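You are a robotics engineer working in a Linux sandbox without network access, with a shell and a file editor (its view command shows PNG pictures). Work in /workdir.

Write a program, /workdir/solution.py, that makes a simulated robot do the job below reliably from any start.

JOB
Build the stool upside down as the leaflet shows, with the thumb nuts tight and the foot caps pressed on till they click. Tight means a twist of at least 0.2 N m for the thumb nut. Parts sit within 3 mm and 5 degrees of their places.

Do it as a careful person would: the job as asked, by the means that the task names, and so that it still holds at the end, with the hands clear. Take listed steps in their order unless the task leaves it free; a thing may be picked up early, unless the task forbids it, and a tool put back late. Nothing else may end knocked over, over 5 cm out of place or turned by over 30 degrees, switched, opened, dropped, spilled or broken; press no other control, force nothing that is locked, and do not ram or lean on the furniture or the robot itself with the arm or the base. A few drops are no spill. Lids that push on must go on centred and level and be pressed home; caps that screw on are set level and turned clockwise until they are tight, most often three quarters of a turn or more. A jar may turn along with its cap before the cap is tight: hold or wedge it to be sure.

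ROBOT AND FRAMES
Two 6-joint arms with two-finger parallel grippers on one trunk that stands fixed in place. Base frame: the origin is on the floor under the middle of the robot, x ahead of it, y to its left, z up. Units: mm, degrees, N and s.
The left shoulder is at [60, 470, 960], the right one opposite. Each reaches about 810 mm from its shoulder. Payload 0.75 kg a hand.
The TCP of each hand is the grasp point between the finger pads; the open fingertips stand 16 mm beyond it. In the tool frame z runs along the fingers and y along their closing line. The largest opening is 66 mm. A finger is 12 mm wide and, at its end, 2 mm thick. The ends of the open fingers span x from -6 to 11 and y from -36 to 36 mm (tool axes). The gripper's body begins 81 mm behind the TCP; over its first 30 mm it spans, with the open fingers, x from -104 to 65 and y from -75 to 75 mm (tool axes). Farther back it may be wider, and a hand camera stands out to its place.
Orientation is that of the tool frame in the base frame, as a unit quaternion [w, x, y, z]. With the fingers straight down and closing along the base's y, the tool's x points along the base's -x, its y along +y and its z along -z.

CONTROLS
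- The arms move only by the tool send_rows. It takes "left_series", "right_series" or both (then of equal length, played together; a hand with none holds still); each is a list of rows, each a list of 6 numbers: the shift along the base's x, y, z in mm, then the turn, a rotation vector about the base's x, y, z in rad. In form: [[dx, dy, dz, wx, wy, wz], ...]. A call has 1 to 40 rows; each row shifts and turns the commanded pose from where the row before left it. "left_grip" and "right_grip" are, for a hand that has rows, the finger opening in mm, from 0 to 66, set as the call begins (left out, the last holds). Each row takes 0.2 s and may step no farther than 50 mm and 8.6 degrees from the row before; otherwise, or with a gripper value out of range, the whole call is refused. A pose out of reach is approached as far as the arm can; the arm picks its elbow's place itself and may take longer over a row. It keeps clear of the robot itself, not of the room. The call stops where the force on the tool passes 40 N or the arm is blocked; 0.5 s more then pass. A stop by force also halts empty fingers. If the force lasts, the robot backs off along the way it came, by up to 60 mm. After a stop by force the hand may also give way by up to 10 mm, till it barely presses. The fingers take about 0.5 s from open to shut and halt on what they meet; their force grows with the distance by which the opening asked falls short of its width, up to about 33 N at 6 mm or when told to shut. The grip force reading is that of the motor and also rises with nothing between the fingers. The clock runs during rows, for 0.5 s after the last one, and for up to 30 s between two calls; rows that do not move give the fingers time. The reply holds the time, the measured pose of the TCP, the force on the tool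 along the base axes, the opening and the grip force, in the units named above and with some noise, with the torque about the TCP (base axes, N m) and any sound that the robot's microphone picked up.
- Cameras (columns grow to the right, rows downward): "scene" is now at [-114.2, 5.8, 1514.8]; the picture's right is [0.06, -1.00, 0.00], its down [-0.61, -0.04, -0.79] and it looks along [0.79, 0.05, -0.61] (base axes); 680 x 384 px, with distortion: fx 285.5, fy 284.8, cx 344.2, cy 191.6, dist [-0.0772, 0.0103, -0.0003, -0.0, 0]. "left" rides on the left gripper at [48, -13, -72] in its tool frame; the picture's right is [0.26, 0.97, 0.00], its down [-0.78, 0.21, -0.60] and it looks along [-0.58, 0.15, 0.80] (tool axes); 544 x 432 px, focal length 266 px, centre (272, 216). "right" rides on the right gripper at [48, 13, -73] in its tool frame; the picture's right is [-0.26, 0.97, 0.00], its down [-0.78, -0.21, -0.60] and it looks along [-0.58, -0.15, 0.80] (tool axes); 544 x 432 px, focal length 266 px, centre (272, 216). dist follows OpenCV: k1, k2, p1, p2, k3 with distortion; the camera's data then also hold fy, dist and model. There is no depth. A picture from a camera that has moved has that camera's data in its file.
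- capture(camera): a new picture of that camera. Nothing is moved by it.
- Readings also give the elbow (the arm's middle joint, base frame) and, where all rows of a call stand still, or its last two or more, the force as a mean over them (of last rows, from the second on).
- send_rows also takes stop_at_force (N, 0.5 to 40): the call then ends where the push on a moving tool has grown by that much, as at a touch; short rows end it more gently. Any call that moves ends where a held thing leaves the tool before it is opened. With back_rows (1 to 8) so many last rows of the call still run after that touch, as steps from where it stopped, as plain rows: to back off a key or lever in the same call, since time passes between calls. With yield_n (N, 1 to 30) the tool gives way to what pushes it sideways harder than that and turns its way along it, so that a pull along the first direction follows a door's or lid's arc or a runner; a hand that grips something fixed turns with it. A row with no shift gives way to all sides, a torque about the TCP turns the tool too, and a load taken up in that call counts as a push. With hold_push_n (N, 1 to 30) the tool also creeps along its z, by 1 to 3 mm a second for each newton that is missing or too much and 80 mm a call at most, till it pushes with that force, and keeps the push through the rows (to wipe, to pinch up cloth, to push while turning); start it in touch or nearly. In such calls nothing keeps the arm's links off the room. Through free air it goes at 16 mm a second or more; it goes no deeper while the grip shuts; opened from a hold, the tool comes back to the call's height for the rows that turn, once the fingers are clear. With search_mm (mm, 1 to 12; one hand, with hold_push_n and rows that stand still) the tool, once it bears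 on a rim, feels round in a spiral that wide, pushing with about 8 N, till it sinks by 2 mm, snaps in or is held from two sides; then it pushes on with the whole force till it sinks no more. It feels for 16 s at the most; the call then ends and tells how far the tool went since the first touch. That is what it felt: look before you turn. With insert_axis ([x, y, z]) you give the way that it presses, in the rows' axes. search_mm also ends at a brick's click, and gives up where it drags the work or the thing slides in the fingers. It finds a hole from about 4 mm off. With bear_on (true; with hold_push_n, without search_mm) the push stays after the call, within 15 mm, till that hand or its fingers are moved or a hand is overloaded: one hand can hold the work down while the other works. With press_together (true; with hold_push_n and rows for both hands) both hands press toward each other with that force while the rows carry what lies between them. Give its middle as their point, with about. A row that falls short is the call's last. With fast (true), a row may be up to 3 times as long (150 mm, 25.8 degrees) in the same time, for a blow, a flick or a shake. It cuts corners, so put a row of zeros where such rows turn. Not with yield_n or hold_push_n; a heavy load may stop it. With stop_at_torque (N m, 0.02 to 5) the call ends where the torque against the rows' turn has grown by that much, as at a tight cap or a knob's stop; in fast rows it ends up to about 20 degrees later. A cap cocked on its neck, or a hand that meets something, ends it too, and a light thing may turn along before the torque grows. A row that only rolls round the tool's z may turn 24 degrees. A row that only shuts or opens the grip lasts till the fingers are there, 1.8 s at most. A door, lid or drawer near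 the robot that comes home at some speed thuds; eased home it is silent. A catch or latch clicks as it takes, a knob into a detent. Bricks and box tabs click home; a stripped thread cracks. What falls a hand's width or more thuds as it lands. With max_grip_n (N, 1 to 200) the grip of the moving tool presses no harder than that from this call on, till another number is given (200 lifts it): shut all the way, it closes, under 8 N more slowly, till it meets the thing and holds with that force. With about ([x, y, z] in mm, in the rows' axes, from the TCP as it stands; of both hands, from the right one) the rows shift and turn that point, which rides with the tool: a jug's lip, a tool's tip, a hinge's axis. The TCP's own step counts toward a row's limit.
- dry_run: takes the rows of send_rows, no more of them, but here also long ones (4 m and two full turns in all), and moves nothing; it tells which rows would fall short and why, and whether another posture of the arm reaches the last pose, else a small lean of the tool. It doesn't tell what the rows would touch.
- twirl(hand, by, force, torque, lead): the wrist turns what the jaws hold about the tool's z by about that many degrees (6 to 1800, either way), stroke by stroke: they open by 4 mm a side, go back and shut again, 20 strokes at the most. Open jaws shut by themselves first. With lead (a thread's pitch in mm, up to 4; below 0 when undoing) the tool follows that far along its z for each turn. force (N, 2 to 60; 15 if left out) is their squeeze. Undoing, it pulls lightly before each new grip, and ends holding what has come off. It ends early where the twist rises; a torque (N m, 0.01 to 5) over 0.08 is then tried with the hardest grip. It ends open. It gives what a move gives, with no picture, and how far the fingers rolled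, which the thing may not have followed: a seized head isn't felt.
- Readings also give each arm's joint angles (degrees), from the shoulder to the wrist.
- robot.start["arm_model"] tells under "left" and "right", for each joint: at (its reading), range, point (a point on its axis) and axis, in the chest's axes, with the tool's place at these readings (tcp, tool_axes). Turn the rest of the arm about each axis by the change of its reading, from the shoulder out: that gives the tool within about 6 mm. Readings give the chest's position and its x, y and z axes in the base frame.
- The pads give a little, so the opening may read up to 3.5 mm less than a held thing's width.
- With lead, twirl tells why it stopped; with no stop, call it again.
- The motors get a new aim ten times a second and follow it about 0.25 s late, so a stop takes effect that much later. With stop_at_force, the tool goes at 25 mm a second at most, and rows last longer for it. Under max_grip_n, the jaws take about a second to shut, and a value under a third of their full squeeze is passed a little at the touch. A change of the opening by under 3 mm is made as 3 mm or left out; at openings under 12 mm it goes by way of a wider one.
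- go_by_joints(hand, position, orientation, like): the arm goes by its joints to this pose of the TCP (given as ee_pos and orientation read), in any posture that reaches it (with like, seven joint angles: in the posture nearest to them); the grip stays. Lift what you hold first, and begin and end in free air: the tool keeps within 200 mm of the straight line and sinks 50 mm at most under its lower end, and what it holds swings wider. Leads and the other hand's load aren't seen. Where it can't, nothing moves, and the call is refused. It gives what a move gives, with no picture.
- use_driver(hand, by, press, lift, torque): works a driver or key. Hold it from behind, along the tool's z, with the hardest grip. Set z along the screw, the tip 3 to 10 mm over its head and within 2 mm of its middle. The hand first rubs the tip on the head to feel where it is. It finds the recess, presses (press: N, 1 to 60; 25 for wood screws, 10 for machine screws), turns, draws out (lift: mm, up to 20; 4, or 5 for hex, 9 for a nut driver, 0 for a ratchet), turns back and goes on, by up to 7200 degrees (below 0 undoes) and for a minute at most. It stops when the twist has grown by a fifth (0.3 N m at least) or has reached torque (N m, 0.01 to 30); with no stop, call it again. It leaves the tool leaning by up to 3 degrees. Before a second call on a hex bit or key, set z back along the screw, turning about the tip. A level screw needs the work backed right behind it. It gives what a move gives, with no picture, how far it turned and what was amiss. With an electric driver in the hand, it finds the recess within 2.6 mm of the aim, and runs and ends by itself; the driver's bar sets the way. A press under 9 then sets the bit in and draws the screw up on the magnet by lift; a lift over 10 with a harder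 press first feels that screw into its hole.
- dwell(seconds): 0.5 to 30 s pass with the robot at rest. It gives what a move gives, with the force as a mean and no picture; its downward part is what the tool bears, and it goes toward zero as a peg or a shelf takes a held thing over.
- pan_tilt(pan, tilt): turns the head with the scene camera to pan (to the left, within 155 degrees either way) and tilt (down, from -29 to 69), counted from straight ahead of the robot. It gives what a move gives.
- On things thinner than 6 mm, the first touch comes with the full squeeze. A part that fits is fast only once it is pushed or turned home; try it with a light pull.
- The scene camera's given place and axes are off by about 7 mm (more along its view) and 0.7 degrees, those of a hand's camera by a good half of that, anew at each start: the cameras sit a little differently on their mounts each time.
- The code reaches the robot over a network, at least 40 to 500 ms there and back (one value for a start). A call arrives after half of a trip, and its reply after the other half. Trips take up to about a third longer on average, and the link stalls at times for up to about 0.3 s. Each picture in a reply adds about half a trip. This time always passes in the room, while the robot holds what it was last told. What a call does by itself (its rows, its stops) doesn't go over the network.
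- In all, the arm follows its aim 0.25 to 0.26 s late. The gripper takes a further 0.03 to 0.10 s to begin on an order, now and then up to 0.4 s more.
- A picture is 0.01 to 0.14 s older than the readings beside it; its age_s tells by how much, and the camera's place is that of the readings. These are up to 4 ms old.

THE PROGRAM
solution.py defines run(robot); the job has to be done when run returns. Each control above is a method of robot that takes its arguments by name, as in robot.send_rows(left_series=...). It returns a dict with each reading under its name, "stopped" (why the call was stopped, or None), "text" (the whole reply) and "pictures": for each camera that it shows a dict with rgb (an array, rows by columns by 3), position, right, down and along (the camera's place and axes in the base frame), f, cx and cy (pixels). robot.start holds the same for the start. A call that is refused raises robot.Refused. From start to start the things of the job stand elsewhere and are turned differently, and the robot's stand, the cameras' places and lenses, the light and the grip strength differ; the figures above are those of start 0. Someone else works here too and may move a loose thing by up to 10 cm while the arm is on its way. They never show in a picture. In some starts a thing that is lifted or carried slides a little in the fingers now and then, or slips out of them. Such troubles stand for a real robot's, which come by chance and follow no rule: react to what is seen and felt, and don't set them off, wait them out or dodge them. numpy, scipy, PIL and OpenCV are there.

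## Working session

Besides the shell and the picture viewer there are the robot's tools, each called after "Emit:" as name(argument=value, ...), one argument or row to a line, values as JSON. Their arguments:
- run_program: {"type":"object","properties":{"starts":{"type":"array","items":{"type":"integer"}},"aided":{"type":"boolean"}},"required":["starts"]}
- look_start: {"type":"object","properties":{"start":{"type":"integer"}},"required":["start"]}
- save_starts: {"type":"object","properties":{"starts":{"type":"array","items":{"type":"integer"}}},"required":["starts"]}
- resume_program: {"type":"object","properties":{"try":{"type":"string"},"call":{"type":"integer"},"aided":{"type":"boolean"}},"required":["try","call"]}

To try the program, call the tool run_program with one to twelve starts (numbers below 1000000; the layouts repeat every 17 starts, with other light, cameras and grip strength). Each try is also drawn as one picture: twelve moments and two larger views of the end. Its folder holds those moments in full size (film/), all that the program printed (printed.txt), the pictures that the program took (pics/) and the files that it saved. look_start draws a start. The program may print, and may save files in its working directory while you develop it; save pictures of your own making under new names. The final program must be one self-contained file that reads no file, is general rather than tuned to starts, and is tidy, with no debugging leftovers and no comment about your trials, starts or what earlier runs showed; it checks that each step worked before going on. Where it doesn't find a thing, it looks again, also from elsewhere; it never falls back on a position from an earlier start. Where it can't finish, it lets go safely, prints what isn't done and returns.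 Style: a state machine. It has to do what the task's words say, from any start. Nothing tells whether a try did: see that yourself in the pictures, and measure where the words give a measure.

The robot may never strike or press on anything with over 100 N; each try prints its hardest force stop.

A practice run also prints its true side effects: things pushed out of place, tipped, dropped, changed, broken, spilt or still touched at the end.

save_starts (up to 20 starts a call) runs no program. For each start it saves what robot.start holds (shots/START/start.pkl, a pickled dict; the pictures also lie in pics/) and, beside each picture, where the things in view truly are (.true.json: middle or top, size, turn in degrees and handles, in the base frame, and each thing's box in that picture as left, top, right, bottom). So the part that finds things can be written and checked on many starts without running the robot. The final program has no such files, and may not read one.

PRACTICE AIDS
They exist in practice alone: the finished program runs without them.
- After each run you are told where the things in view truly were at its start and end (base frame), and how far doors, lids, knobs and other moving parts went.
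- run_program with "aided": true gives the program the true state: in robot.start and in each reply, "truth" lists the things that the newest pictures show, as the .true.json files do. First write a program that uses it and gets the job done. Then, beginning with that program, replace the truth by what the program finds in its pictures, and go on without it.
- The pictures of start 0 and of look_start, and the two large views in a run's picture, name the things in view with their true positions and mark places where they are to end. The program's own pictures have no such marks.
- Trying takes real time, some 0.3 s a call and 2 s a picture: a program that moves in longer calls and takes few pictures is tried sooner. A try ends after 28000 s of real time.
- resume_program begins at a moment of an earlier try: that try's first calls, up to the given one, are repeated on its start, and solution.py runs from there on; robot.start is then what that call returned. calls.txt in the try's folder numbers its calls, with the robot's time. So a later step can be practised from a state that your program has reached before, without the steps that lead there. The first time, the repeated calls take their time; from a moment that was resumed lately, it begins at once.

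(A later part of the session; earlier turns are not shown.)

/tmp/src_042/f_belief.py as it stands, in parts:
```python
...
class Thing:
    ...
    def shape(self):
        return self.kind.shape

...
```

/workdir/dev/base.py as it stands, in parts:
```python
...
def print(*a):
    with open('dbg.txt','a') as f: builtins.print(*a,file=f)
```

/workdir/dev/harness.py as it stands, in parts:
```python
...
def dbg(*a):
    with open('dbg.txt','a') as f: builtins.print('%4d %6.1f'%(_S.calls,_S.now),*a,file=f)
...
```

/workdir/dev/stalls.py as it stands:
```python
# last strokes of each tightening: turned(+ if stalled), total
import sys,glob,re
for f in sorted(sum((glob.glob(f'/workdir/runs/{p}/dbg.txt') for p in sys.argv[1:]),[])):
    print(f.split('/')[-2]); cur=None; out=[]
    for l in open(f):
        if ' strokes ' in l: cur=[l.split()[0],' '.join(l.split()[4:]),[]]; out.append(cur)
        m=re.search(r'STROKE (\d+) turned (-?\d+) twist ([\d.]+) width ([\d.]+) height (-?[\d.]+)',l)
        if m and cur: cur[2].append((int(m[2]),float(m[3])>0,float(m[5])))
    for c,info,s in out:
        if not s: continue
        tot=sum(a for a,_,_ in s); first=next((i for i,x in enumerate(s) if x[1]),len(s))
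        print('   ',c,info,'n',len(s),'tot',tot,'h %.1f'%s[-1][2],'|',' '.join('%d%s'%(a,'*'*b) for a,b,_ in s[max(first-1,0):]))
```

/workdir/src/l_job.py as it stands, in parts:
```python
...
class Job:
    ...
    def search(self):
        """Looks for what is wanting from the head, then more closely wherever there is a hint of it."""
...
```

Emit:
run_program(
  starts=[256,257,258,260,261,263,264,266,267,271],
)

```text
start 256: the program ran to its end; ended at 2029 s after 1139 calls; force stops 0; side effects: none; picture: runs/042_start256/film.png
truly, at the start (base frame, mm): stool seat middle [430.0, 100.0, 761.0], turned -92.0 degrees; tie strap middle [401.0, 426.0, 756.0], turned -95.0 degrees; tie strap middle [454.0, 421.0, 756.0], turned -95.0 degrees; gold stool leg middle [566.0, 465.0, 829.0], turned 180.0 degrees; washer middle [392.0, -147.0, 759.0], turned -88.0 degrees; gold stool leg middle [553.0, 346.0, 829.0], turned -173.0 degrees; washer middle [393.0, -197.0, 759.0], turned -88.0 degrees; gold stool leg middle [597.0, -149.0, 829.0], turned 164.0 degrees; washer middle [395.0, -247.0, 759.0], turned -88.0 degrees; gold stool leg middle [570.0, -346.0, 829.0], turned -119.0 degrees; washer middle [396.0, -297.0, 759.0], turned -88.0 degrees; thumb nut middle [465.0, -172.0, 748.0], turned 127.0 degrees; foot cap middle [284.0, 501.0, 752.0], turned 104.0 degrees; thumb nut middle [275.0, -314.0, 748.0], turned -163.0 degrees; foot cap middle [513.0, 571.0, 752.0], turned -122.0 degrees; thumb nut middle [273.0, -149.0, 748.0], turned 141.0 degrees
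truly, at the end (base frame, mm): stool seat middle [426.0, 50.0, 761.0], turned -93.0 degrees; tie strap middle [357.0, 53.0, 767.0], turned 87.0 degrees; tie strap middle [496.0, 47.0, 767.0], turned -92.0 degrees; gold stool leg middle [515.0, 131.0, 851.0], turned 177.0 degrees; gold stool leg middle [345.0, 139.0, 851.0], turned -93.0 degrees; gold stool leg middle [507.0, -39.0, 851.0], turned 88.0 degrees; washer middle [353.0, -16.0, 771.0], turned -91.0 degrees; gold stool leg middle [337.0, -31.0, 851.0], turned -3.0 degrees; thumb nut middle [499.0, 117.0, 780.0], turned 90.0 degrees; foot cap middle [295.0, -69.0, 934.0], turned 177.0 degrees; thumb nut middle [359.0, 123.0, 780.0], turned 167.0 degrees; foot cap middle [307.0, 181.0, 934.0], turned 177.0 degrees; thumb nut middle [352.0, -17.0, 780.0], turned 79.0 degrees; foot cap middle [556.0, 169.0, 934.0], turned 177.0 degrees; thumb nut middle [492.0, -23.0, 780.0], turned -40.0 degrees; foot cap middle [546.0, -80.0, 934.0], turned 178.0 degrees
The stool is built.

start 257: the program ran to its end; ended at 2055 s after 1251 calls; force stops 0; side effects: none; picture: runs/042_start257/film.png
truly, at the start (base frame, mm): stool seat middle [550.0, 50.0, 761.0], turned -90.0 degrees; tie strap middle [449.0, 361.0, 756.0], turned -94.0 degrees; tie strap middle [503.0, 357.0, 756.0], turned -94.0 degrees; gold stool leg middle [616.0, 389.0, 829.0], turned -12.0 degrees; washer middle [465.0, -163.0, 759.0], turned -76.0 degrees; gold stool leg middle [858.0, 382.0, 829.0], turned -16.0 degrees; washer middle [477.0, -211.0, 759.0], turned -76.0 degrees; gold stool leg middle [699.0, -192.0, 829.0], turned -38.0 degrees; washer middle [489.0, -260.0, 759.0], turned -76.0 degrees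; gold stool leg middle [697.0, -372.0, 829.0], turned -175.0 degrees; thumb nut middle [388.0, -309.0, 748.0], turned 63.0 degrees; foot cap middle [472.0, 543.0, 752.0], turned -18.0 degrees; thumb nut middle [402.0, -408.0, 748.0], turned -42.0 degrees; foot cap middle [390.0, 284.0, 752.0], turned -146.0 degrees; thumb nut middle [511.0, -366.0, 748.0], turned 1.0 degrees; foot cap middle [384.0, 232.0, 752.0], turned 47.0 degrees
truly, at the end (base frame, mm): stool seat middle [412.0, 22.0, 761.0], turned -89.0 degrees; tie strap middle [343.0, 21.0, 767.0], turned -89.0 degrees; tie strap middle [481.0, 24.0, 767.0], turned -89.0 degrees; gold stool leg middle [326.0, 106.0, 851.0], turned -89.0 degrees; gold stool leg middle [496.0, 109.0, 851.0], turned -179.0 degrees; gold stool leg middle [328.0, -62.0, 851.0], turned 0.0 degrees; gold stool leg middle [498.0, -62.0, 851.0], turned 90.0 degrees; thumb nut middle [343.0, -48.0, 780.0], turned 143.0 degrees; foot cap middle [535.0, 149.0, 934.0], turned -179.0 degrees; thumb nut middle [342.0, 92.0, 780.0], turned -99.0 degrees; foot cap middle [286.0, 145.0, 934.0], turned -90.0 degrees; thumb nut middle [483.0, -47.0, 780.0], turned -129.0 degrees; foot cap middle [288.0, -103.0, 934.0], turned 91.0 degrees; thumb nut middle [482.0, 93.0, 780.0], turned -118.0 degrees; foot cap middle [538.0, -102.0, 934.0], turned 178.0 degrees; strap rest middle [476.0, 359.0, 747.0], turned -94.0 degrees
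The stool is built.

start 258: the program ran to its end; ended at 1829 s after 1071 calls; force stops 0; side effects: none; picture: runs/042_start258/film.png
truly, at the start (base frame, mm): stool seat middle [430.0, 37.0, 761.0], turned -87.0 degrees; tie strap middle [382.0, 334.0, 756.0], turned -89.0 degrees; tie strap middle [436.0, 335.0, 756.0], turned -89.0 degrees; gold stool leg middle [522.0, 309.0, 829.0], turned 175.0 degrees; washer middle [390.0, -175.0, 759.0], turned -90.0 degrees; gold stool leg middle [681.0, 507.0, 829.0], turned -47.0 degrees; washer middle [390.0, -225.0, 759.0], turned -90.0 degrees; gold stool leg middle [641.0, -288.0, 829.0], turned -15.0 degrees; washer middle [390.0, -275.0, 759.0], turned -90.0 degrees; gold stool leg middle [490.0, -311.0, 829.0], turned 36.0 degrees; washer middle [390.0, -325.0, 759.0], turned -90.0 degrees; thumb nut middle [440.0, -426.0, 748.0], turned 72.0 degrees; foot cap middle [349.0, 544.0, 752.0], turned -31.0 degrees; thumb nut middle [451.0, -176.0, 748.0], turned -174.0 degrees; foot cap middle [460.0, 475.0, 752.0], turned 128.0 degrees; thumb nut middle [354.0, -388.0, 748.0], turned 109.0 degrees
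truly, at the end (base frame, mm): stool seat middle [416.0, 20.0, 761.0], turned -88.0 degrees; tie strap middle [346.0, 17.0, 767.0], turned -88.0 degrees; tie strap middle [486.0, 22.0, 767.0], turned -88.0 degrees; gold stool leg middle [328.0, 102.0, 851.0], turned -89.0 degrees; gold stool leg middle [498.0, 108.0, 851.0], turned -178.0 degrees; gold stool leg middle [504.0, -62.0, 851.0], turned 92.0 degrees; washer middle [348.0, -52.0, 771.0], turned -87.0 degrees; gold stool leg middle [335.0, -68.0, 851.0], turned 2.0 degrees; washer middle [489.0, -47.0, 771.0], turned 62.0 degrees; thumb nut middle [349.0, -52.0, 780.0], turned 40.0 degrees; foot cap middle [296.0, -109.0, 934.0], turned 2.0 degrees; thumb nut middle [483.0, 93.0, 780.0], turned 37.0 degrees; foot cap middle [287.0, 141.0, 934.0], turned 91.0 degrees; thumb nut middle [488.0, -47.0, 780.0], turned -38.0 degrees; foot cap middle [537.0, 149.0, 934.0], turned 2.0 degrees; thumb nut middle [343.0, 87.0, 780.0], turned 64.0 degrees
The stool is built.

start 260: the program ran to its end; ended at 2251 s after 1231 calls; force stops 0; side effects: none; picture: runs/042_start260/film.png
truly, at the start (base frame, mm): stool seat middle [450.0, 100.0, 761.0], turned -90.0 degrees; tie strap middle [401.0, 431.0, 756.0], turned -79.0 degrees; tie strap middle [453.0, 442.0, 756.0], turned -79.0 degrees; gold stool leg middle [574.0, 531.0, 829.0], turned -111.0 degrees; washer middle [323.0, -159.0, 759.0], turned -84.0 degrees; gold stool leg middle [564.0, 378.0, 829.0], turned -163.0 degrees; washer middle [329.0, -209.0, 759.0], turned -84.0 degrees; gold stool leg middle [528.0, -135.0, 829.0], turned -93.0 degrees; washer middle [335.0, -259.0, 759.0], turned -84.0 degrees; gold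 stool leg middle [749.0, -244.0, 829.0], turned -86.0 degrees; washer middle [340.0, -308.0, 759.0], turned -84.0 degrees; thumb nut middle [265.0, 37.0, 748.0], turned -70.0 degrees; foot cap middle [336.0, 305.0, 752.0], turned -85.0 degrees; thumb nut middle [269.0, -225.0, 748.0], turned 72.0 degrees; foot cap middle [424.0, 281.0, 752.0], turned 54.0 degrees; thumb nut middle [484.0, -297.0, 748.0], turned 64.0 degrees
truly, at the end (base frame, mm): stool seat middle [396.0, 43.0, 761.0], turned -88.0 degrees; tie strap middle [326.0, 39.0, 767.0], turned -87.0 degrees; tie strap middle [466.0, 45.0, 767.0], turned -88.0 degrees; gold stool leg middle [307.0, 123.0, 851.0], turned -87.0 degrees; washer middle [463.0, 115.0, 771.0], turned -81.0 degrees; gold stool leg middle [476.0, 132.0, 851.0], turned -177.0 degrees; gold stool leg middle [315.0, -45.0, 851.0], turned 3.0 degrees; washer middle [323.0, 109.0, 771.0], turned 114.0 degrees; gold stool leg middle [484.0, -39.0, 851.0], turned 93.0 degrees; washer middle [468.0, -24.0, 771.0], turned 113.0 degrees; thumb nut middle [329.0, -30.0, 780.0], turned -102.0 degrees; foot cap middle [266.0, 162.0, 934.0], turned -88.0 degrees; thumb nut middle [323.0, 110.0, 780.0], turned -51.0 degrees; foot cap middle [526.0, -77.0, 934.0], turned 3.0 degrees; thumb nut middle [469.0, -24.0, 780.0], turned -99.0 degrees; foot cap middle [277.0, -87.0, 934.0], turned -177.0 degrees
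The stool is built.

start 261: the program ran to its end; ended at 1881 s after 1093 calls; force stops 0; side effects: none; picture: runs/042_start261/film.png
truly, at the start (base frame, mm): stool seat middle [422.0, 26.0, 761.0], turned -2.0 degrees; tie strap middle [378.0, 300.0, 756.0], turned -90.0 degrees; tie strap middle [432.0, 300.0, 756.0], turned -90.0 degrees; gold stool leg middle [682.0, 374.0, 829.0], turned 10.0 degrees; washer middle [390.0, -225.0, 759.0], turned -90.0 degrees; gold stool leg middle [529.0, 455.0, 829.0], turned 28.0 degrees; washer middle [390.0, -275.0, 759.0], turned -90.0 degrees; gold stool leg middle [485.0, -359.0, 829.0], turned -169.0 degrees; washer middle [390.0, -325.0, 759.0], turned -90.0 degrees; gold stool leg middle [778.0, -385.0, 829.0], turned 0.0 degrees; washer middle [390.0, -375.0, 759.0], turned -90.0 degrees; thumb nut middle [544.0, -456.0, 748.0], turned -95.0 degrees; foot cap middle [536.0, 281.0, 752.0], turned 76.0 degrees; thumb nut middle [302.0, -201.0, 748.0], turned 131.0 degrees; foot cap middle [330.0, 219.0, 752.0], turned 53.0 degrees; thumb nut middle [388.0, -519.0, 748.0], turned -105.0 degrees
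truly, at the end (base frame, mm): stool seat middle [421.0, 26.0, 761.0], turned -1.0 degrees; tie strap middle [420.0, -44.0, 767.0], turned 179.0 degrees; tie strap middle [423.0, 95.0, 767.0], turned 179.0 degrees; gold stool leg middle [509.0, 109.0, 851.0], turned 178.0 degrees; washer middle [493.0, 94.0, 771.0], turned -31.0 degrees; gold stool leg middle [339.0, 113.0, 851.0], turned -91.0 degrees; washer middle [353.0, 98.0, 771.0], turned -148.0 degrees; gold stool leg middle [335.0, -57.0, 851.0], turned -1.0 degrees; gold stool leg middle [504.0, -60.0, 851.0], turned 88.0 degrees; washer middle [490.0, -46.0, 771.0], turned 43.0 degrees; thumb nut middle [349.0, -42.0, 780.0], turned -140.0 degrees; foot cap middle [543.0, -102.0, 934.0], turned -2.0 degrees; thumb nut middle [493.0, 94.0, 780.0], turned 136.0 degrees; foot cap middle [294.0, -96.0, 934.0], turned 89.0 degrees; thumb nut middle [353.0, 98.0, 780.0], turned 169.0 degrees; foot cap middle [550.0, 147.0, 934.0], turned -1.0 degrees
The stool is built.

start 263: the program ran to its end; ended at 2231 s after 1234 calls; force stops 0; side effects: none; picture: runs/042_start263/film.png
truly, at the start (base frame, mm): stool seat middle [485.0, -12.0, 761.0], turned -86.0 degrees; tie strap middle [367.0, 276.0, 756.0], turned -87.0 degrees; tie strap middle [420.0, 278.0, 756.0], turned -87.0 degrees; gold stool leg middle [530.0, 357.0, 829.0], turned -35.0 degrees; washer middle [387.0, -234.0, 759.0], turned -112.0 degrees; gold stool leg middle [755.0, 331.0, 829.0], turned 42.0 degrees; washer middle [368.0, -281.0, 759.0], turned -112.0 degrees; gold stool leg middle [645.0, -370.0, 829.0], turned -91.0 degrees; washer middle [349.0, -327.0, 759.0], turned -112.0 degrees; gold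 stool leg middle [482.0, -434.0, 829.0], turned -85.0 degrees; washer middle [331.0, -373.0, 759.0], turned -112.0 degrees; thumb nut middle [272.0, -464.0, 748.0], turned -68.0 degrees; foot cap middle [402.0, 427.0, 752.0], turned 74.0 degrees; thumb nut middle [500.0, -285.0, 748.0], turned 10.0 degrees; foot cap middle [293.0, 192.0, 752.0], turned 124.0 degrees; thumb nut middle [268.0, -164.0, 748.0], turned -78.0 degrees
truly, at the end (base frame, mm): stool seat middle [442.0, -16.0, 761.0], turned -89.0 degrees; tie strap middle [373.0, -18.0, 767.0], turned 91.0 degrees; tie strap middle [513.0, -16.0, 767.0], turned 91.0 degrees; gold stool leg middle [357.0, 68.0, 851.0], turned -89.0 degrees; washer middle [513.0, -85.0, 771.0], turned 23.0 degrees; gold stool leg middle [526.0, 70.0, 851.0], turned -180.0 degrees; washer middle [373.0, -86.0, 771.0], turned -109.0 degrees; gold stool leg middle [528.0, -99.0, 851.0], turned 91.0 degrees; gold stool leg middle [359.0, -101.0, 851.0], turned 1.0 degrees; thumb nut middle [371.0, 53.0, 780.0], turned 178.0 degrees; foot cap middle [566.0, 110.0, 934.0], turned 0.0 degrees; thumb nut middle [511.0, 55.0, 780.0], turned -3.0 degrees; foot cap middle [316.0, 107.0, 934.0], turned 90.0 degrees; thumb nut middle [373.0, -87.0, 780.0], turned 164.0 degrees; foot cap middle [569.0, -139.0, 934.0], turned -179.0 degrees; thumb nut middle [513.0, -85.0, 780.0], turned 66.0 degrees
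The stool is built.

start 264: the program ran to its end; ended at 1982 s after 1233 calls; force stops 0; side effects: none; picture: runs/042_start264/film.png
truly, at the start (base frame, mm): stool seat middle [508.0, -26.0, 761.0], turned -177.0 degrees; tie strap middle [387.0, 236.0, 756.0], turned -82.0 degrees; tie strap middle [441.0, 244.0, 756.0], turned -82.0 degrees; gold stool leg middle [591.0, 240.0, 829.0], turned 75.0 degrees; washer middle [418.0, -281.0, 759.0], turned -97.0 degrees; gold stool leg middle [845.0, 271.0, 829.0], turned -58.0 degrees; washer middle [412.0, -331.0, 759.0], turned -97.0 degrees; gold stool leg middle [695.0, -370.0, 829.0], turned -128.0 degrees; washer middle [406.0, -381.0, 759.0], turned -97.0 degrees; gold stool leg middle [468.0, -556.0, 829.0], turned -28.0 degrees; washer middle [400.0, -430.0, 759.0], turned -97.0 degrees; thumb nut middle [309.0, -180.0, 748.0], turned -104.0 degrees; foot cap middle [307.0, 367.0, 752.0], turned 144.0 degrees; thumb nut middle [320.0, -305.0, 748.0], turned 87.0 degrees; foot cap middle [490.0, 364.0, 752.0], turned 177.0 degrees; thumb nut middle [563.0, -255.0, 748.0], turned -70.0 degrees
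truly, at the end (base frame, mm): stool seat middle [434.0, -11.0, 761.0], turned 180.0 degrees; tie strap middle [434.0, -80.0, 767.0], turned 180.0 degrees; tie strap middle [435.0, 59.0, 767.0], turned 179.0 degrees; gold stool leg middle [350.0, 75.0, 851.0], turned -91.0 degrees; gold stool leg middle [520.0, 74.0, 851.0], turned 180.0 degrees; washer middle [364.0, 60.0, 771.0], turned -114.0 degrees; gold stool leg middle [519.0, -96.0, 851.0], turned 89.0 degrees; gold stool leg middle [349.0, -94.0, 851.0], turned 0.0 degrees; thumb nut middle [504.0, -81.0, 780.0], turned -50.0 degrees; foot cap middle [309.0, -134.0, 934.0], turned 179.0 degrees; thumb nut middle [365.0, 60.0, 780.0], turned -21.0 degrees; foot cap middle [560.0, 114.0, 934.0], turned -90.0 degrees; thumb nut middle [505.0, 59.0, 780.0], turned 70.0 degrees; foot cap middle [311.0, 116.0, 934.0], turned -91.0 degrees; thumb nut middle [364.0, -80.0, 780.0], turned 1.0 degrees; foot cap middle [559.0, -136.0, 934.0], turned 179.0 degrees
The stool is built.

start 266: the program ran to its end; ended at 2394 s after 1286 calls; force stops 0; side effects: none; picture: runs/042_start266/film.png
truly, at the start (base frame, mm): stool seat middle [504.0, -69.0, 761.0], turned 177.0 degrees; tie strap middle [489.0, 239.0, 756.0], turned -90.0 degrees; tie strap middle [543.0, 240.0, 756.0], turned -90.0 degrees; gold stool leg middle [717.0, 350.0, 829.0], turned 70.0 degrees; washer middle [474.0, -276.0, 759.0], turned -83.0 degrees; gold stool leg middle [647.0, 196.0, 829.0], turned 8.0 degrees; washer middle [480.0, -325.0, 759.0], turned -83.0 degrees; gold stool leg middle [689.0, -558.0, 829.0], turned -131.0 degrees; gold stool leg middle [684.0, -422.0, 829.0], turned -94.0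 degrees; thumb nut middle [404.0, -469.0, 748.0], turned -85.0 degrees; foot cap middle [520.0, 394.0, 752.0], turned -64.0 degrees; thumb nut middle [421.0, -348.0, 748.0], turned -165.0 degrees; foot cap middle [463.0, 124.0, 752.0], turned -142.0 degrees; thumb nut middle [506.0, -506.0, 748.0], turned 73.0 degrees; foot cap middle [422.0, 282.0, 752.0], turned -153.0 degrees; thumb nut middle [580.0, -270.0, 748.0], turned -126.0 degrees
truly, at the end (base frame, mm): stool seat middle [440.0, -21.0, 761.0], turned -180.0 degrees; tie strap middle [441.0, -91.0, 767.0], turned 180.0 degrees; tie strap middle [440.0, 48.0, 767.0], turned -180.0 degrees; gold stool leg middle [525.0, 64.0, 851.0], turned -179.0 degrees; gold stool leg middle [355.0, 63.0, 851.0], turned -89.0 degrees; washer middle [370.0, 48.0, 771.0], turned -146.0 degrees; gold stool leg middle [356.0, -106.0, 851.0], turned 0.0 degrees; gold stool leg middle [525.0, -107.0, 851.0], turned 89.0 degrees; thumb nut middle [370.0, -91.0, 780.0], turned -5.0 degrees; foot cap middle [565.0, 104.0, 934.0], turned -179.0 degrees; thumb nut middle [370.0, 49.0, 780.0], turned -46.0 degrees; foot cap middle [316.0, -146.0, 934.0], turned -90.0 degrees; thumb nut middle [510.0, -91.0, 780.0], turned -39.0 degrees; foot cap middle [314.0, 102.0, 934.0], turned -89.0 degrees; thumb nut middle [510.0, 49.0, 780.0], turned -105.0 degrees; foot cap middle [565.0, -147.0, 934.0], turned 89.0 degrees
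The stool is built.

start 267: the program crashed; ended at 11 s after 6 calls; force stops 0; side effects: none; picture: runs/042_start267/film.png
truly, at the start (base frame, mm): stool seat middle [457.0, -22.0, 761.0], turned -176.0 degrees; tie strap middle [367.0, 287.0, 756.0], turned -73.0 degrees; tie strap middle [419.0, 303.0, 756.0], turned -73.0 degrees; gold stool leg middle [605.0, 429.0, 829.0], turned 39.0 degrees; washer middle [368.0, -268.0, 759.0], turned -77.0 degrees; gold stool leg middle [603.0, 229.0, 829.0], turned 27.0 degrees; washer middle [379.0, -317.0, 759.0], turned -77.0 degrees; gold stool leg middle [508.0, -273.0, 829.0], turned -11.0 degrees; washer middle [390.0, -366.0, 759.0], turned -77.0 degrees; gold stool leg middle [714.0, -404.0, 829.0], turned -57.0 degrees; washer middle [401.0, -414.0, 759.0], turned -77.0 degrees; thumb nut middle [678.0, -294.0, 748.0], turned 78.0 degrees; foot cap middle [320.0, 476.0, 752.0], turned -167.0 degrees; thumb nut middle [262.0, -135.0, 748.0], turned 38.0 degrees; foot cap middle [276.0, 281.0, 752.0], turned -118.0 degrees; thumb nut middle [337.0, -476.0, 748.0], turned 10.0 degrees
truly, at the end (base frame, mm): stool seat middle [457.0, -22.0, 761.0], turned -176.0 degrees; tie strap middle [367.0, 287.0, 756.0], turned -73.0 degrees; tie strap middle [419.0, 303.0, 756.0], turned -73.0 degrees; gold stool leg middle [605.0, 429.0, 829.0], turned 39.0 degrees; washer middle [368.0, -268.0, 759.0], turned -77.0 degrees; gold stool leg middle [603.0, 229.0, 829.0], turned 27.0 degrees; washer middle [379.0, -317.0, 759.0], turned -77.0 degrees; gold stool leg middle [508.0, -273.0, 829.0], turned -11.0 degrees; washer middle [390.0, -366.0, 759.0], turned -77.0 degrees; gold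 stool leg middle [714.0, -404.0, 829.0], turned -57.0 degrees; washer middle [401.0, -414.0, 759.0], turned -77.0 degrees; thumb nut middle [678.0, -294.0, 748.0], turned 78.0 degrees; foot cap middle [320.0, 476.0, 752.0], turned -167.0 degrees; thumb nut middle [262.0, -135.0, 748.0], turned 38.0 degrees; foot cap middle [276.0, 281.0, 752.0], turned -118.0 degrees; thumb nut middle [337.0, -476.0, 748.0], turned 10.0 degrees
Traceback (most recent call last):
  File "solution.py", line 2994, in run
    Job(robot).run()
    ~~~~~~~~~~~~~~^^
  File "solution.py", line 2438, in run
    self.state = getattr(self, self.state.name.lower())()
                 ~~~~~~~~~~~~~~~~~~~~~~~~~~~~~~~~~~~~~~^^
  File "solution.py", line 2457, in survey
    cell.overlook()
    ~~~~~~~~~~~~~^^
  File "solution.py", line 1915, in overlook
    self.world.chart(picture)
    ~~~~~~~~~~~~~~~~^^^^^^^^^
  File "solution.py", line 1530, in chart
    self.outline = table_outline(picture)
                   ~~~~~~~~~~~~~^^^^^^^^^
  File "solution.py", line 934, in table_outline
    corners = cv2.convexHull(np.argwhere(table_top(picture))[:, ::-1].astype(np.int32))[:, 0]
              ~~~~~~~~~~~~~~~~~~~~~~~~~~~~~~~~~~~~~~~~~~~~~~~~~~~~~~~~~~~~~~~~~~~~~~~~~^^^^^^
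TypeError: 'NoneType' object is not subscriptable

start 271: the program ran to its end; ended at 2250 s after 1176 calls; force stops 0; side effects: none; picture: runs/042_start271/film.png
truly, at the start (base frame, mm): stool seat middle [450.0, 100.0, 761.0], turned -90.0 degrees; tie strap middle [340.0, 446.0, 756.0], turned -115.0 degrees; tie strap middle [389.0, 423.0, 756.0], turned -115.0 degrees; gold stool leg middle [576.0, 583.0, 829.0], turned -141.0 degrees; washer middle [398.0, -125.0, 759.0], turned -90.0 degrees; gold stool leg middle [543.0, 375.0, 829.0], turned -170.0 degrees; washer middle [399.0, -175.0, 759.0], turned -90.0 degrees; gold stool leg middle [497.0, -136.0, 829.0], turned -179.0 degrees; washer middle [399.0, -225.0, 759.0], turned -90.0 degrees; gold stool leg middle [691.0, -307.0, 829.0], turned -49.0 degrees; washer middle [400.0, -275.0, 759.0], turned -90.0 degrees; thumb nut middle [447.0, -376.0, 748.0], turned 178.0 degrees; foot cap middle [343.0, 610.0, 752.0], turned -69.0 degrees; thumb nut middle [635.0, -192.0, 748.0], turned 109.0 degrees; foot cap middle [472.0, 287.0, 752.0], turned 60.0 degrees; thumb nut middle [287.0, -120.0, 748.0], turned -15.0 degrees
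truly, at the end (base frame, mm): stool seat middle [384.0, 63.0, 761.0], turned -88.0 degrees; tie strap middle [315.0, 59.0, 767.0], turned 93.0 degrees; tie strap middle [455.0, 65.0, 767.0], turned 92.0 degrees; gold stool leg middle [465.0, 151.0, 851.0], turned -178.0 degrees; washer middle [452.0, 135.0, 771.0], turned -116.0 degrees; gold stool leg middle [296.0, 145.0, 851.0], turned -88.0 degrees; washer middle [312.0, 130.0, 771.0], turned -146.0 degrees; gold stool leg middle [472.0, -19.0, 851.0], turned 92.0 degrees; washer middle [458.0, -4.0, 771.0], turned -176.0 degrees; gold stool leg middle [303.0, -25.0, 851.0], turned 2.0 degrees; thumb nut middle [317.0, -10.0, 780.0], turned 149.0 degrees; foot cap middle [504.0, 192.0, 934.0], turned 92.0 degrees; thumb nut middle [312.0, 130.0, 780.0], turned 116.0 degrees; foot cap middle [514.0, -57.0, 934.0], turned 2.0 degrees; thumb nut middle [457.0, -4.0, 780.0], turned -128.0 degrees; foot cap middle [255.0, 183.0, 934.0], turned 92.0 degrees
The stool is built.
```

```bash
cd /workdir; ls runs/042_start267/pics; grep -n "def table_top" -A32 src/f_find.py; cat src/b_pic.py | sed -n 1,75p; python3 - <<'E'
import cv2,glob,numpy as np
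fs=sorted(glob.glob('/workdir/runs/042_start267/pics/*.png')); ims=[cv2.imread(f) for f in fs]
ims=[cv2.resize(i,(int(i.shape[1]*384/i.shape[0]),384)) for i in ims]
W=1200; rows=[np.hstack([i for i,f in zip(ims,fs) if 'scene' in f][:2]),np.hstack([i for i,f in zip(ims,fs) if 'scene' not in f])]
W=max(r.shape[1] for r in rows); cv2.imwrite('/tmp/v.png',np.vstack([np.pad(r,((0,0),(0,W-r.shape[1]),(0,0))) for r in rows]))
E
```

```text
000_left.json
000_left.png
000_right.json
000_right.png
000_scene.json
000_scene.png
007_scene.json
007_scene.png
200:def table_top(picture):
201-    """Which pixels show the green table top, or something that stands before it."""
202-    green = ((picture.paint["green"] > 0.5) & ~picture.bluish & (picture.grey > 0.3 * picture.level)).astype(np.uint8)
203-    _, labels, stats, _ = cv2.connectedComponentsWithStats(cv2.morphologyEx(green, cv2.MORPH_OPEN, np.ones((5, 5))))
204-    areas, top = stats[1:, cv2.CC_STAT_AREA], np.zeros_like(green)
205-    if len(areas):
206-        pixels = np.argwhere(np.isin(labels, 1 + np.flatnonzero(areas > 0.3 * areas.max())))[:, ::-1]
207-        cv2.fillConvexPoly(top, cv2.convexHull(pixels.astype(np.int32)), 1)
208-    return top > 0
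209-
210-
211-def table_outline(picture):
212-    """The lines that bound the table top, each as its outward normal and offset."""
213-    corners = cv2.convexHull(np.argwhere(table_top(picture))[:, ::-1].astype(np.int32))[:, 0]
214-    return spatial.ConvexHull(picture.on_level(corners, TABLE_Z)[:, :2]).equations
215-
216-
217-def grain(picture, seat):
218-    """Above zero where the wood's grain runs along the seat's x, below where it runs along its y."""
219-    marks = np.arange(-120.0, 121, 3)
220-    pixels = picture.project(seat(grid(marks, marks, [SEAT_TOP]))).reshape(len(marks), -1, 2)
221-    shade = cv2.GaussianBlur(read_at(picture.paint["dark"], pixels), (0, 0), 0.8)
222-    shown = ndimage.binary_erosion(picture.shows(pixels), iterations=3)
223-    if shown.sum() < 1000:
224-        return 0.0
225-    along_x, along_y = (np.median(abs(slope[shown])) for slope in np.gradient(shade))
226-    return np.log(along_y / along_x) * shown.mean()


# ---------------------------------------------------------------- pictures

TABLE_CHROMA = np.array([-0.17, -0.10])


class Picture:
    """A pinhole picture, with the likelihood of each material at each pixel."""

    def __init__(self, data, cast=None):
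        self.f = float(data["f"])
        self.centre = np.array([data["cx"], data["cy"]]) - 0.5
        axes = np.array([data["right"], data["down"], data["along"]], float).T
        self.given = Pose(Rotation.from_matrix(axes).as_matrix(), data["position"])
        self.pose = self.given
        rgb = np.asarray(data["rgb"])
        self.size = np.array(rgb.shape[1::-1])
        if data.get("dist") is not None:
            lens = np.array([[self.f, 0, self.centre[0]], [0, data.get("fy", self.f), self.centre[1]], [0, 0, 1]])
            ideal = lens.copy()
            ideal[1, 1] = self.f
            rgb = cv2.undistort(rgb, lens, np.asarray(data["dist"], float), None, ideal)
        self.rgb = rgb.astype(np.float32)
        self.smooth = cv2.GaussianBlur(self.rgb, (0, 0), 0.6)
        self.blocked, self.claimed = np.zeros((2,) + rgb.shape[:2], np.uint8)
        self.blurred = {}
        self._sort_colours(cast)

    def _sort_colours(self, cast):
        soft = cv2.GaussianBlur(self.rgb, (0, 0), 0.9) + 4
        chroma = np.log(soft[..., [0, 2]] / soft[..., 1:2])
        self.grey = soft.mean(2)
        guess = TABLE_CHROMA + ((0.0, -0.09) if cast is None else cast)
        lit = (self.grey > 45) & (chroma[..., 0] < guess[0] + 0.09)
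        greens = chroma[lit & (np.linalg.norm(chroma - guess, axis=2) < 0.17)]
        self.cast = guess - TABLE_CHROMA
        if len(greens) > 4000:
            guess = np.median(greens, 0)
            self.cast = np.median(greens[np.linalg.norm(greens - guess, axis=1) < 0.07], 0) - TABLE_CHROMA
        red, blue = np.moveaxis(chroma - self.cast.astype(np.float32), 2, 0)
        green = sigmoid((-red - 0.075) / 0.02)
        self.bluish = blue > 0.08
        wood = sigmoid((red - 0.10) / 0.025) * sigmoid((red + 0.52 * blue) / 0.018)
        gold = sigmoid((-blue - 0.17) / 0.03) * sigmoid((red + 0.03) / 0.025) * (1 - wood)
        neutral = np.clip(1 - green - wood - gold, 0, 1)
        self.level = float(np.percentile(self.grey[green > 0.5], 70)) if np.sum(green > 0.5) > 4000 else 110.0
        light = np.clip(np.log(4 * self.grey / self.level) / 1.5, 0, 1)
        hued = np.maximum(green, (wood + gold) * sigmoid((self.grey - 24) / 2))
        self.paint = {"green": green, "wood": wood, "gold": gold, "steel": neutral * (0.3 + 0.7 * light),
                      "bright": neutral * (0.3 + 0.7 * np.log(np.maximum(4 * self.grey / self.level, 1))),
                      "black": (1 - hued) * (1 - 0.5 * light ** 2), "dark": -np.log(self.grey) / 1.2}

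    def shade(self, paint, blur):
        if (paint, blur) not in self.blurred:
            self.blurred[paint, blur] = cv2.GaussianBlur(self.paint[paint], (0, 0), blur)
        return self.blurred[paint, blur]

    def project(self, points, pose=None):
        seen = (pose or self.pose).inv(points)
        return seen[..., :2] / np.maximum(seen[..., 2:], 1e-3) * self.f + self.centre

    def rays(self, pixels):
        flat = (np.asarray(pixels, float) - self.centre) / self.f
        return np.concatenate([flat, np.ones_like(flat[..., :1])], -1) @ self.pose.r.T

    def on_level(self, pixels, z):
        rays = self.rays(pixels)
        return self.pose.t + rays * ((z - self.pose.t[2]) / np.minimum(rays[..., 2:], -1e-3))

    def shows(self, pixels, margin=3):
        inside = np.all((pixels > margin) & (pixels < self.size - 1 - margin), -1)
        return inside & (read_at(self.blocked, pixels) == 0)

    def cover(self, mask, corners, margin=2):
```

View /tmp/v.png

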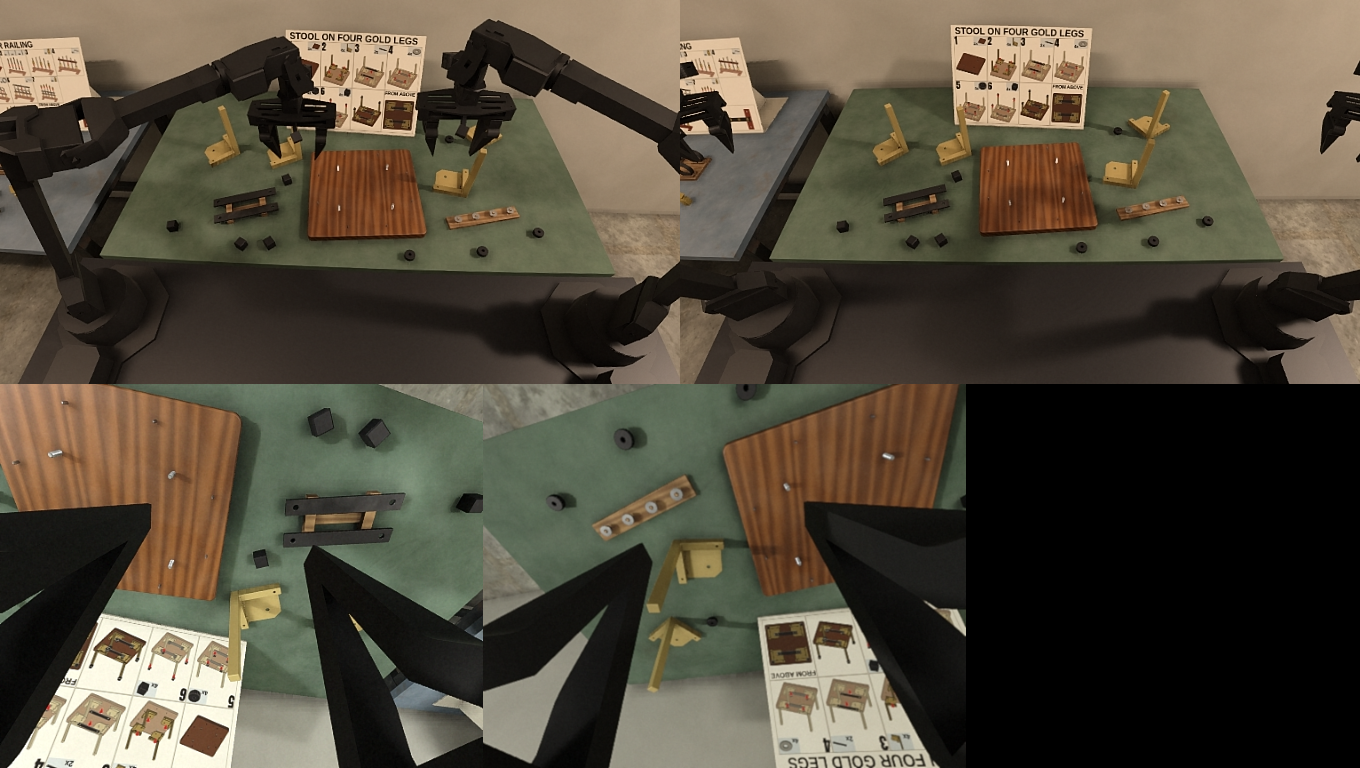

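```bash
cd /workdir; grep -n "cast" src/*.py | cut -c1-190; grep -n "def overlook" -A22 src/j_cell.py; ls shots | wc -l; ls shots | tr '\n' ' '; python3 dev/stalls.py '042_*' | cut -c1-150; grep -c UPSET runs/042_*/dbg.txt; grep -h "UPSET" runs/042_*/dbg.txt | cut -c1-120; grep -ho "heard[^']*" runs/042_*/dbg.txt | sort | uniq -c | sort -rn | head
```

```text
src/a_geom.py:93:        return Pose(self.r[index], np.broadcast_to(self.t, self.r.shape[:-1])[index])
src/b_pic.py:11:    def __init__(self, data, cast=None):
src/b_pic.py:28:        self._sort_colours(cast)
src/b_pic.py:30:    def _sort_colours(self, cast):
src/b_pic.py:34:        guess = TABLE_CHROMA + ((0.0, -0.09) if cast is None else cast)
src/b_pic.py:37:        self.cast = guess - TABLE_CHROMA
src/b_pic.py:40:            self.cast = np.median(greens[np.linalg.norm(greens - guess, axis=1) < 0.07], 0) - TABLE_CHROMA
src/b_pic.py:41:        red, blue = np.moveaxis(chroma - self.cast.astype(np.float32), 2, 0)
src/f_belief.py:7:    return np.r_[np.broadcast_to(shift, 3), np.radians([tilt, tilt, tilt if yaw is None else yaw])]
src/g_arm.py:39:        self.cast = picture.cast
src/g_arm.py:145:        picture = Picture(data, self.cast)
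src/g_arm.py:146:        self.cast = picture.cast
206:    def overlook(self):
207-        """Takes a picture of the whole table with the head's camera and learns from it."""
208-        if self.head is None:
209-            self.take_in(self.robot.pan_tilt(pan=0, tilt=52))
210-        picture = Picture(self.robot.capture(camera="scene")["pictures"]["scene"])
211-        if self.head is None:
212-            self.head = Thing(picture.given)
213-            self.belief.add(self.head, spread(5, 0.5))
214-            self.world.chart(picture)
215-        picture.pose = self.head.place
216-        for arm in self.arms:
217-            links = arm.true_links(arm.q)[0]
218-            block = grid(*[(-1, 1)] * 3)
219-            for ends, radius in (((links.shoulder, links.elbow), 55), ((links.elbow, links.wrist), 45)):
220-                picture.cover(picture.blocked, np.vstack([end + radius * block for end in ends]))
221-            picture.cover(picture.blocked, arm.place(np.vstack([grid((-104, 65), (-75, 75), (-200, -80)), grid([3], (-40, 40), [16])])))
222-        support = self.world.study(picture, self.head, 1500)
223-        self.picture, self.support = picture, support
224-        dbg("  overlook", " ".join("%s %.2f" % (t.kind.name[:4], s) for t, s in support.items()))  #DBG
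225-        dbg_look(self, picture, list(support), support)  #DBG
226-        return picture
17
0 1 10 11 12 13 14 15 16 2 3 4 5 6 7 8 9 042_start256
    510 right tilt 5 120 n 23 tot 2278 h 0.0 | 119 104* 5* 38* 38* 38* 38*
    638 left tilt 21 120 n 28 tot 2436 h 0.2 | 54 53* 54 54 52 53* 54 119 119 118 119 119 119 118 119 119 119 120 119 119 119 119* 57* 38* 38* 38*
    799 left tilt 5 120 n 23 tot 2294 h 0.0 | 119 31* 6* 39* 38* 39*
    935 left tilt 5 120 n 23 tot 2304 h 0.0 | 119 118* 16* 38* 38* 38* 38*
042_start257
    650 right tilt 18 100 n 31 tot 2544 h 0.0 | 99 73* 40* 39* 39* 39*
    792 right tilt 5 120 n 23 tot 2297 h 0.0 | 120 118* 10* 39* 39* 38* 38*
    903 left tilt 5 120 n 23 tot 2321 h 0.0 | 119 30* 40* 39* 38* 38*
    1047 left tilt 5 120 n 23 tot 2301 h 0.0 | 119 42* 4* 39* 38* 38*
042_start258
    415 right tilt 14 80 n 32 tot 2348 h 0.4 | 79 79* 22* 39* 38* 38*
    582 right tilt 5 120 n 23 tot 2300 h 0.8 | 119 118* 8* 39* 38* 38* 38*
    705 left tilt 5 120 n 23 tot 2305 h 0.0 | 119 118* 15* 38* 38* 38* 38*
    837 left tilt 5 120 n 23 tot 2297 h 0.1 | 119 39* 5* 38* 38* 38*
042_start260
    526 right tilt 5 120 n 23 tot 2298 h 0.6 | 119 118* 7* 39* 38* 38* 39*
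    649 right tilt 21 100 n 63 tot 2446 h 0.0 | 53* 53* 38* 39* 39* 38* 38* 38* 38* 38 38* 39* 39* 38* 38* 39* 38* 39* 39* 38* 38* 39* 39* 39* 38* 38 
    895 left tilt 5 120 n 22 tot 2277 h 0.1 | 119 118* 23* 38* 38* 38*
    1028 left tilt 5 120 n 22 tot 2278 h 0.2 | 119 119* 23* 39* 38* 37*
042_start261
    459 right tilt 14 80 n 33 tot 2371 h 1.2 | 79 75* 18* 38* 38* 38* 38*
    608 right tilt 5 120 n 23 tot 2286 h 0.5 | 119 115* 3* 38* 38* 37* 38*
    731 left tilt 5 120 n 23 tot 2293 h 0.0 | 119 117* 10* 39* 38* 37* 37*
    867 left tilt 5 120 n 23 tot 2287 h 0.2 | 119 28* 4* 39* 38* 38*
042_start263
    562 right tilt 14 120 n 25 tot 2375 h 0.6 | 119 87* 18* 40* 39* 39*
    682 right tilt 5 120 n 23 tot 2300 h 0.0 | 119 115* 14* 38* 38* 38* 39*
    788 left tilt 5 120 n 22 tot 2282 h 0.0 | 119 118* 27* 39* 38* 38*
    916 left tilt 14 80 n 32 tot 2373 h 0.4 | 79 75* 55* 39* 38* 39*
042_start264
    545 right tilt 10 80 n 32 tot 2304 h 1.1 | 79 41* 17* 38* 38* 38*
    688 right tilt 5 120 n 24 tot 2300 h 0.2 | 119 85* 5* 38* 39* 38* 38* 38*
    809 left tilt 5 120 n 23 tot 2281 h 0.0 | 119 18* 12* 38* 37* 37*
    987 left tilt 14 80 n 33 tot 2363 h 1.0 | 79 78* 78 78 78 79 78 79 78 78 78 79 78 79* 78 78* 57* 38* 37* 37* 38* 38*
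042_start266
    641 right tilt 14 120 n 26 tot 2499 h 0.7 | 119 58* 57* 39* 38* 38*
    789 right tilt 5 120 n 23 tot 2310 h 0.0 | 119 118* 19* 39* 39* 38* 38*
    899 left tilt 5 120 n 23 tot 2281 h 0.0 | 118 19* 8* 38* 37* 38*
    1035 left tilt 18 100 n 30 tot 2510 h 0.3 | 99 98* 80* 39* 38* 38*
042_start267
042_start271
    471 left tilt 21 120 n 63 tot 2468 h 0.5 | 54* 53* 39* 38* 39* 39* 38* 39* 39* 39* 39* 39* 39* 39* 39* 39* 39* 39* 39* 38* 38* 39* 39* 39* 39* 38*
    713 right tilt 5 120 n 23 tot 2313 h 0.0 | 119 118* 21* 38* 38* 38* 38*
    824 left tilt 5 120 n 23 tot 2299 h 0.2 | 119 40* 4* 39* 38* 38*
    960 left tilt 5 120 n 23 tot 2285 h 0.0 | 118 24* 12* 38* 37* 37*
runs/042_start256/dbg.txt:1
runs/042_start257/dbg.txt:1
runs/042_start258/dbg.txt:1
runs/042_start260/dbg.txt:0
runs/042_start261/dbg.txt:2
runs/042_start263/dbg.txt:2
runs/042_start264/dbg.txt:1
runs/042_start266/dbg.txt:0
runs/042_start267/dbg.txt:0
runs/042_start271/dbg.txt:0
  34   78.8 UPSET SET_DOWN NoWay('no free way')
 313  485.9 UPSET PICK NoWay('out of reach')
 333  489.4 UPSET FIT Upset('stopped in row 20 (left hand): the held thing left the tool; the commanded pose is now the 
  33   59.6 UPSET PICK Upset('the leg has slipped in the fingers')
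 107  178.9 UPSET PICK Upset('the leg is not where it was')
  87  155.6 UPSET PICK Upset('the leg is not where it was')
 369  613.0 UPSET FIT Upset('the washer has slipped in the fingers')
 130  184.5 UPSET PICK Upset('the leg is not where it was')
     44 heard: snap
```

```bash
cd /workdir; cat > dev/twists.py <<'E'
# twist readings of each tightening with tilt >= argv[2]
import sys,glob,re
for f in sorted(glob.glob(f'/workdir/runs/{sys.argv[1]}/dbg.txt')):
    out=[]; stop=False
    for l in open(f):
        if ' strokes ' in l: cur=[l.split()[0],' '.join(l.split()[4:]),[],int(l.split()[6])]; out.append(cur)
        if 'torque grew' in l: stop=True
        m=re.search(r'STROKE (\d+) turned (-?\d+) twist ([\d.]+) width ([\d.]+) height (-?[\d.]+) (\w*) T (-?[\d.]+) off ([\d.]+)',l)
        if m: cur[2].append(('%s!'%m[2] if stop else ('f' if m[6] else '')+'%d'%(100*float(m[7])),float(m[8]),float(m[4]))); stop=False
    for c,info,s,t in out:
        if t>=int(sys.argv[2]): print(f.split('/')[-2][9:],c,info,'maxoff %.1f w %.1f'%(max(x[1] for x in s),s[-1][2]),'|',' '.join(x[0] for x in (s if t>=10 else s[-10:])))
E
python3 dev/twists.py '042_*' 0
```

```text
256 510 right tilt 5 120 maxoff 0.8 w 24.9 | 7 3 5 3 104! 5! f31 f36 f38 f36
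256 638 left tilt 21 120 maxoff 1.6 w 25.8 | 12 13 16 18 11 16 13 17 13 13 16 13 13 11 11 12 9 12 9 9 12 12 8 18 57! f36 f35 f50
256 799 left tilt 5 120 maxoff 0.8 w 24.9 | 4 4 4 5 8 31! 6! f20 f21 f24
256 935 left tilt 5 120 maxoff 1.6 w 24.6 | 5 4 6 3 22 16! f42 f34 f33 f32
257 650 right tilt 18 100 maxoff 1.8 w 25.8 | 12 13 14 13 11 12 11 12 9 9 9 10 6 11 9 10 4 9 9 8 8 11 11 9 9 7 73! 40! f25 f30 f26
257 792 right tilt 5 120 maxoff 1.0 w 24.8 | 6 7 3 8 118! 10! f32 f32 f28 f20
257 903 left tilt 5 120 maxoff 1.4 w 24.7 | 3 -1 2 5 13 30! 40! f24 f19 f19
257 1047 left tilt 5 120 maxoff 0.8 w 24.7 | 6 6 5 3 10 42! 4! f24 f25 f27
258 415 right tilt 14 80 maxoff 1.1 w 25.4 | 17 11 12 14 12 9 16 13 11 13 14 11 16 15 9 14 14 11 13 8 12 13 16 9 17 9 11 32 22! f37 f43 f39
258 582 right tilt 5 120 maxoff 1.3 w 25.1 | 10 -1 7 5 118! 8! f31 f28 f35 f35
258 705 left tilt 5 120 maxoff 1.7 w 24.6 | 3 3 4 2 21 15! f37 f35 f30 f28
258 837 left tilt 5 120 maxoff 0.9 w 24.8 | 6 5 8 2 7 39! 5! f39 f39 f40
260 526 right tilt 5 120 maxoff 1.5 w 24.7 | 4 4 4 2 26 7! f32 f34 f34 f31
260 649 right tilt 21 100 maxoff 1.4 w 25.2 | 23 25 f23 f23 f24 f25 f27 f26 f28 f17 f28 f21 f21 f19 f27 f23 f25 f23 f23 f21 f25 f26 f24 f22 f27 f16 f22 f24 f26 f31 f25 f21 f30 f30 f25 f27 f28 f25 f25 f22 f17 f22 f18 f21 f19 f28 f22 f21 f23 f28 f27 f28 f22 f32 f24 f19 f26 f24 f26 f30 f39 f49 f28
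260 895 left tilt 5 120 maxoff 1.6 w 24.5 | 0 2 6 3 3 18 23! f39 f39 f35
260 1028 left tilt 5 120 maxoff 0.9 w 24.7 | 4 5 4 6 7 18 23! f43 f52 f50
261 459 right tilt 14 80 maxoff 1.7 w 25.5 | 12 11 14 12 11 13 14 14 13 13 16 14 16 17 11 12 11 14 8 17 11 11 14 12 14 12 17 75! 18! f48 f41 f43 f38
261 608 right tilt 5 120 maxoff 1.5 w 24.9 | 6 8 3 5 115! 3! f55 f43 f53 f51
261 731 left tilt 5 120 maxoff 1.4 w 24.6 | 0 2 5 2 25 10! f27 f27 f36 f34
261 867 left tilt 5 120 maxoff 1.4 w 24.9 | 6 9 6 4 13 28! 4! f28 f37 f31
263 562 right tilt 14 120 maxoff 1.2 w 26.1 | 11 11 9 5 10 11 6 4 11 8 6 6 7 5 4 8 4 6 3 4 87! 18! f23 f27 f28
263 682 right tilt 5 120 maxoff 1.3 w 25.0 | 9 3 8 6 115! 14! f35 f30 f28 f26
263 788 left tilt 5 120 maxoff 1.5 w 25.0 | 4 6 4 4 4 20 27! f34 f30 f32
263 916 left tilt 14 80 maxoff 1.1 w 24.6 | 15 12 12 6 8 6 12 12 14 9 6 13 10 12 11 13 10 11 14 12 10 13 11 7 11 10 11 75! 55! f30 f30 f27
264 545 right tilt 10 80 maxoff 1.3 w 25.0 | 17 11 5 8 10 14 8 9 5 12 7 6 10 7 9 5 9 7 6 8 6 8 10 12 14 6 11 41! 17! f42 f31 f44
264 688 right tilt 5 120 maxoff 1.5 w 25.0 | 5 2 6 85! 5! f25 f27 f28 f30 f28
264 809 left tilt 5 120 maxoff 0.9 w 24.6 | 5 7 2 6 15 18! 12! f36 f43 f44
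264 987 left tilt 14 80 maxoff 1.0 w 24.6 | 14 11 15 16 15 11 17 13 15 16 13 15 20 13 17 17 16 17 15 17 12 10 17 14 17 14 18 57! f39 f44 f60 f38 f37
266 641 right tilt 14 120 maxoff 0.9 w 25.2 | 17 13 12 11 13 11 5 11 10 8 1 7 9 7 8 5 9 6 8 5 17 58! 57! f28 f41 f37
266 789 right tilt 5 120 maxoff 1.3 w 24.9 | 9 4 8 3 22 19! f23 f25 f26 f27
266 899 left tilt 5 120 maxoff 1.3 w 24.6 | 4 3 3 5 16 19! 8! f42 f40 f40
266 1035 left tilt 18 100 maxoff 1.2 w 24.6 | 17 11 14 10 13 14 13 10 10 16 13 10 14 10 11 9 13 11 13 12 17 5 10 13 12 22 80! f28 f28 f28
271 471 left tilt 21 120 maxoff 2.6 w 25.2 | 21 21 f19 f25 f18 f26 f20 f22 f21 f18 f21 f25 f18 f22 f24 f28 f25 f19 f24 f19 f24 f22 f18 f25 f21 f23 f23 f22 f19 f24 f20 f21 f22 f21 f23 f21 f22 f20 f23 f25 f20 f20 f22 f23 f19 f19 f18 f21 f25 f20 f20 f21 f25 f21 f25 f19 f24 f37 f25 f33 f35 f41 f46
271 713 right tilt 5 120 maxoff 1.7 w 24.5 | 5 6 5 3 18 21! f33 f31 f35 f30
271 824 left tilt 5 120 maxoff 1.7 w 24.5 | 4 4 6 2 10 40! 4! f28 f30 f32
271 960 left tilt 5 120 maxoff 1.0 w 24.8 | 8 7 4 2 13 24! 12! f40 f43 f41
```

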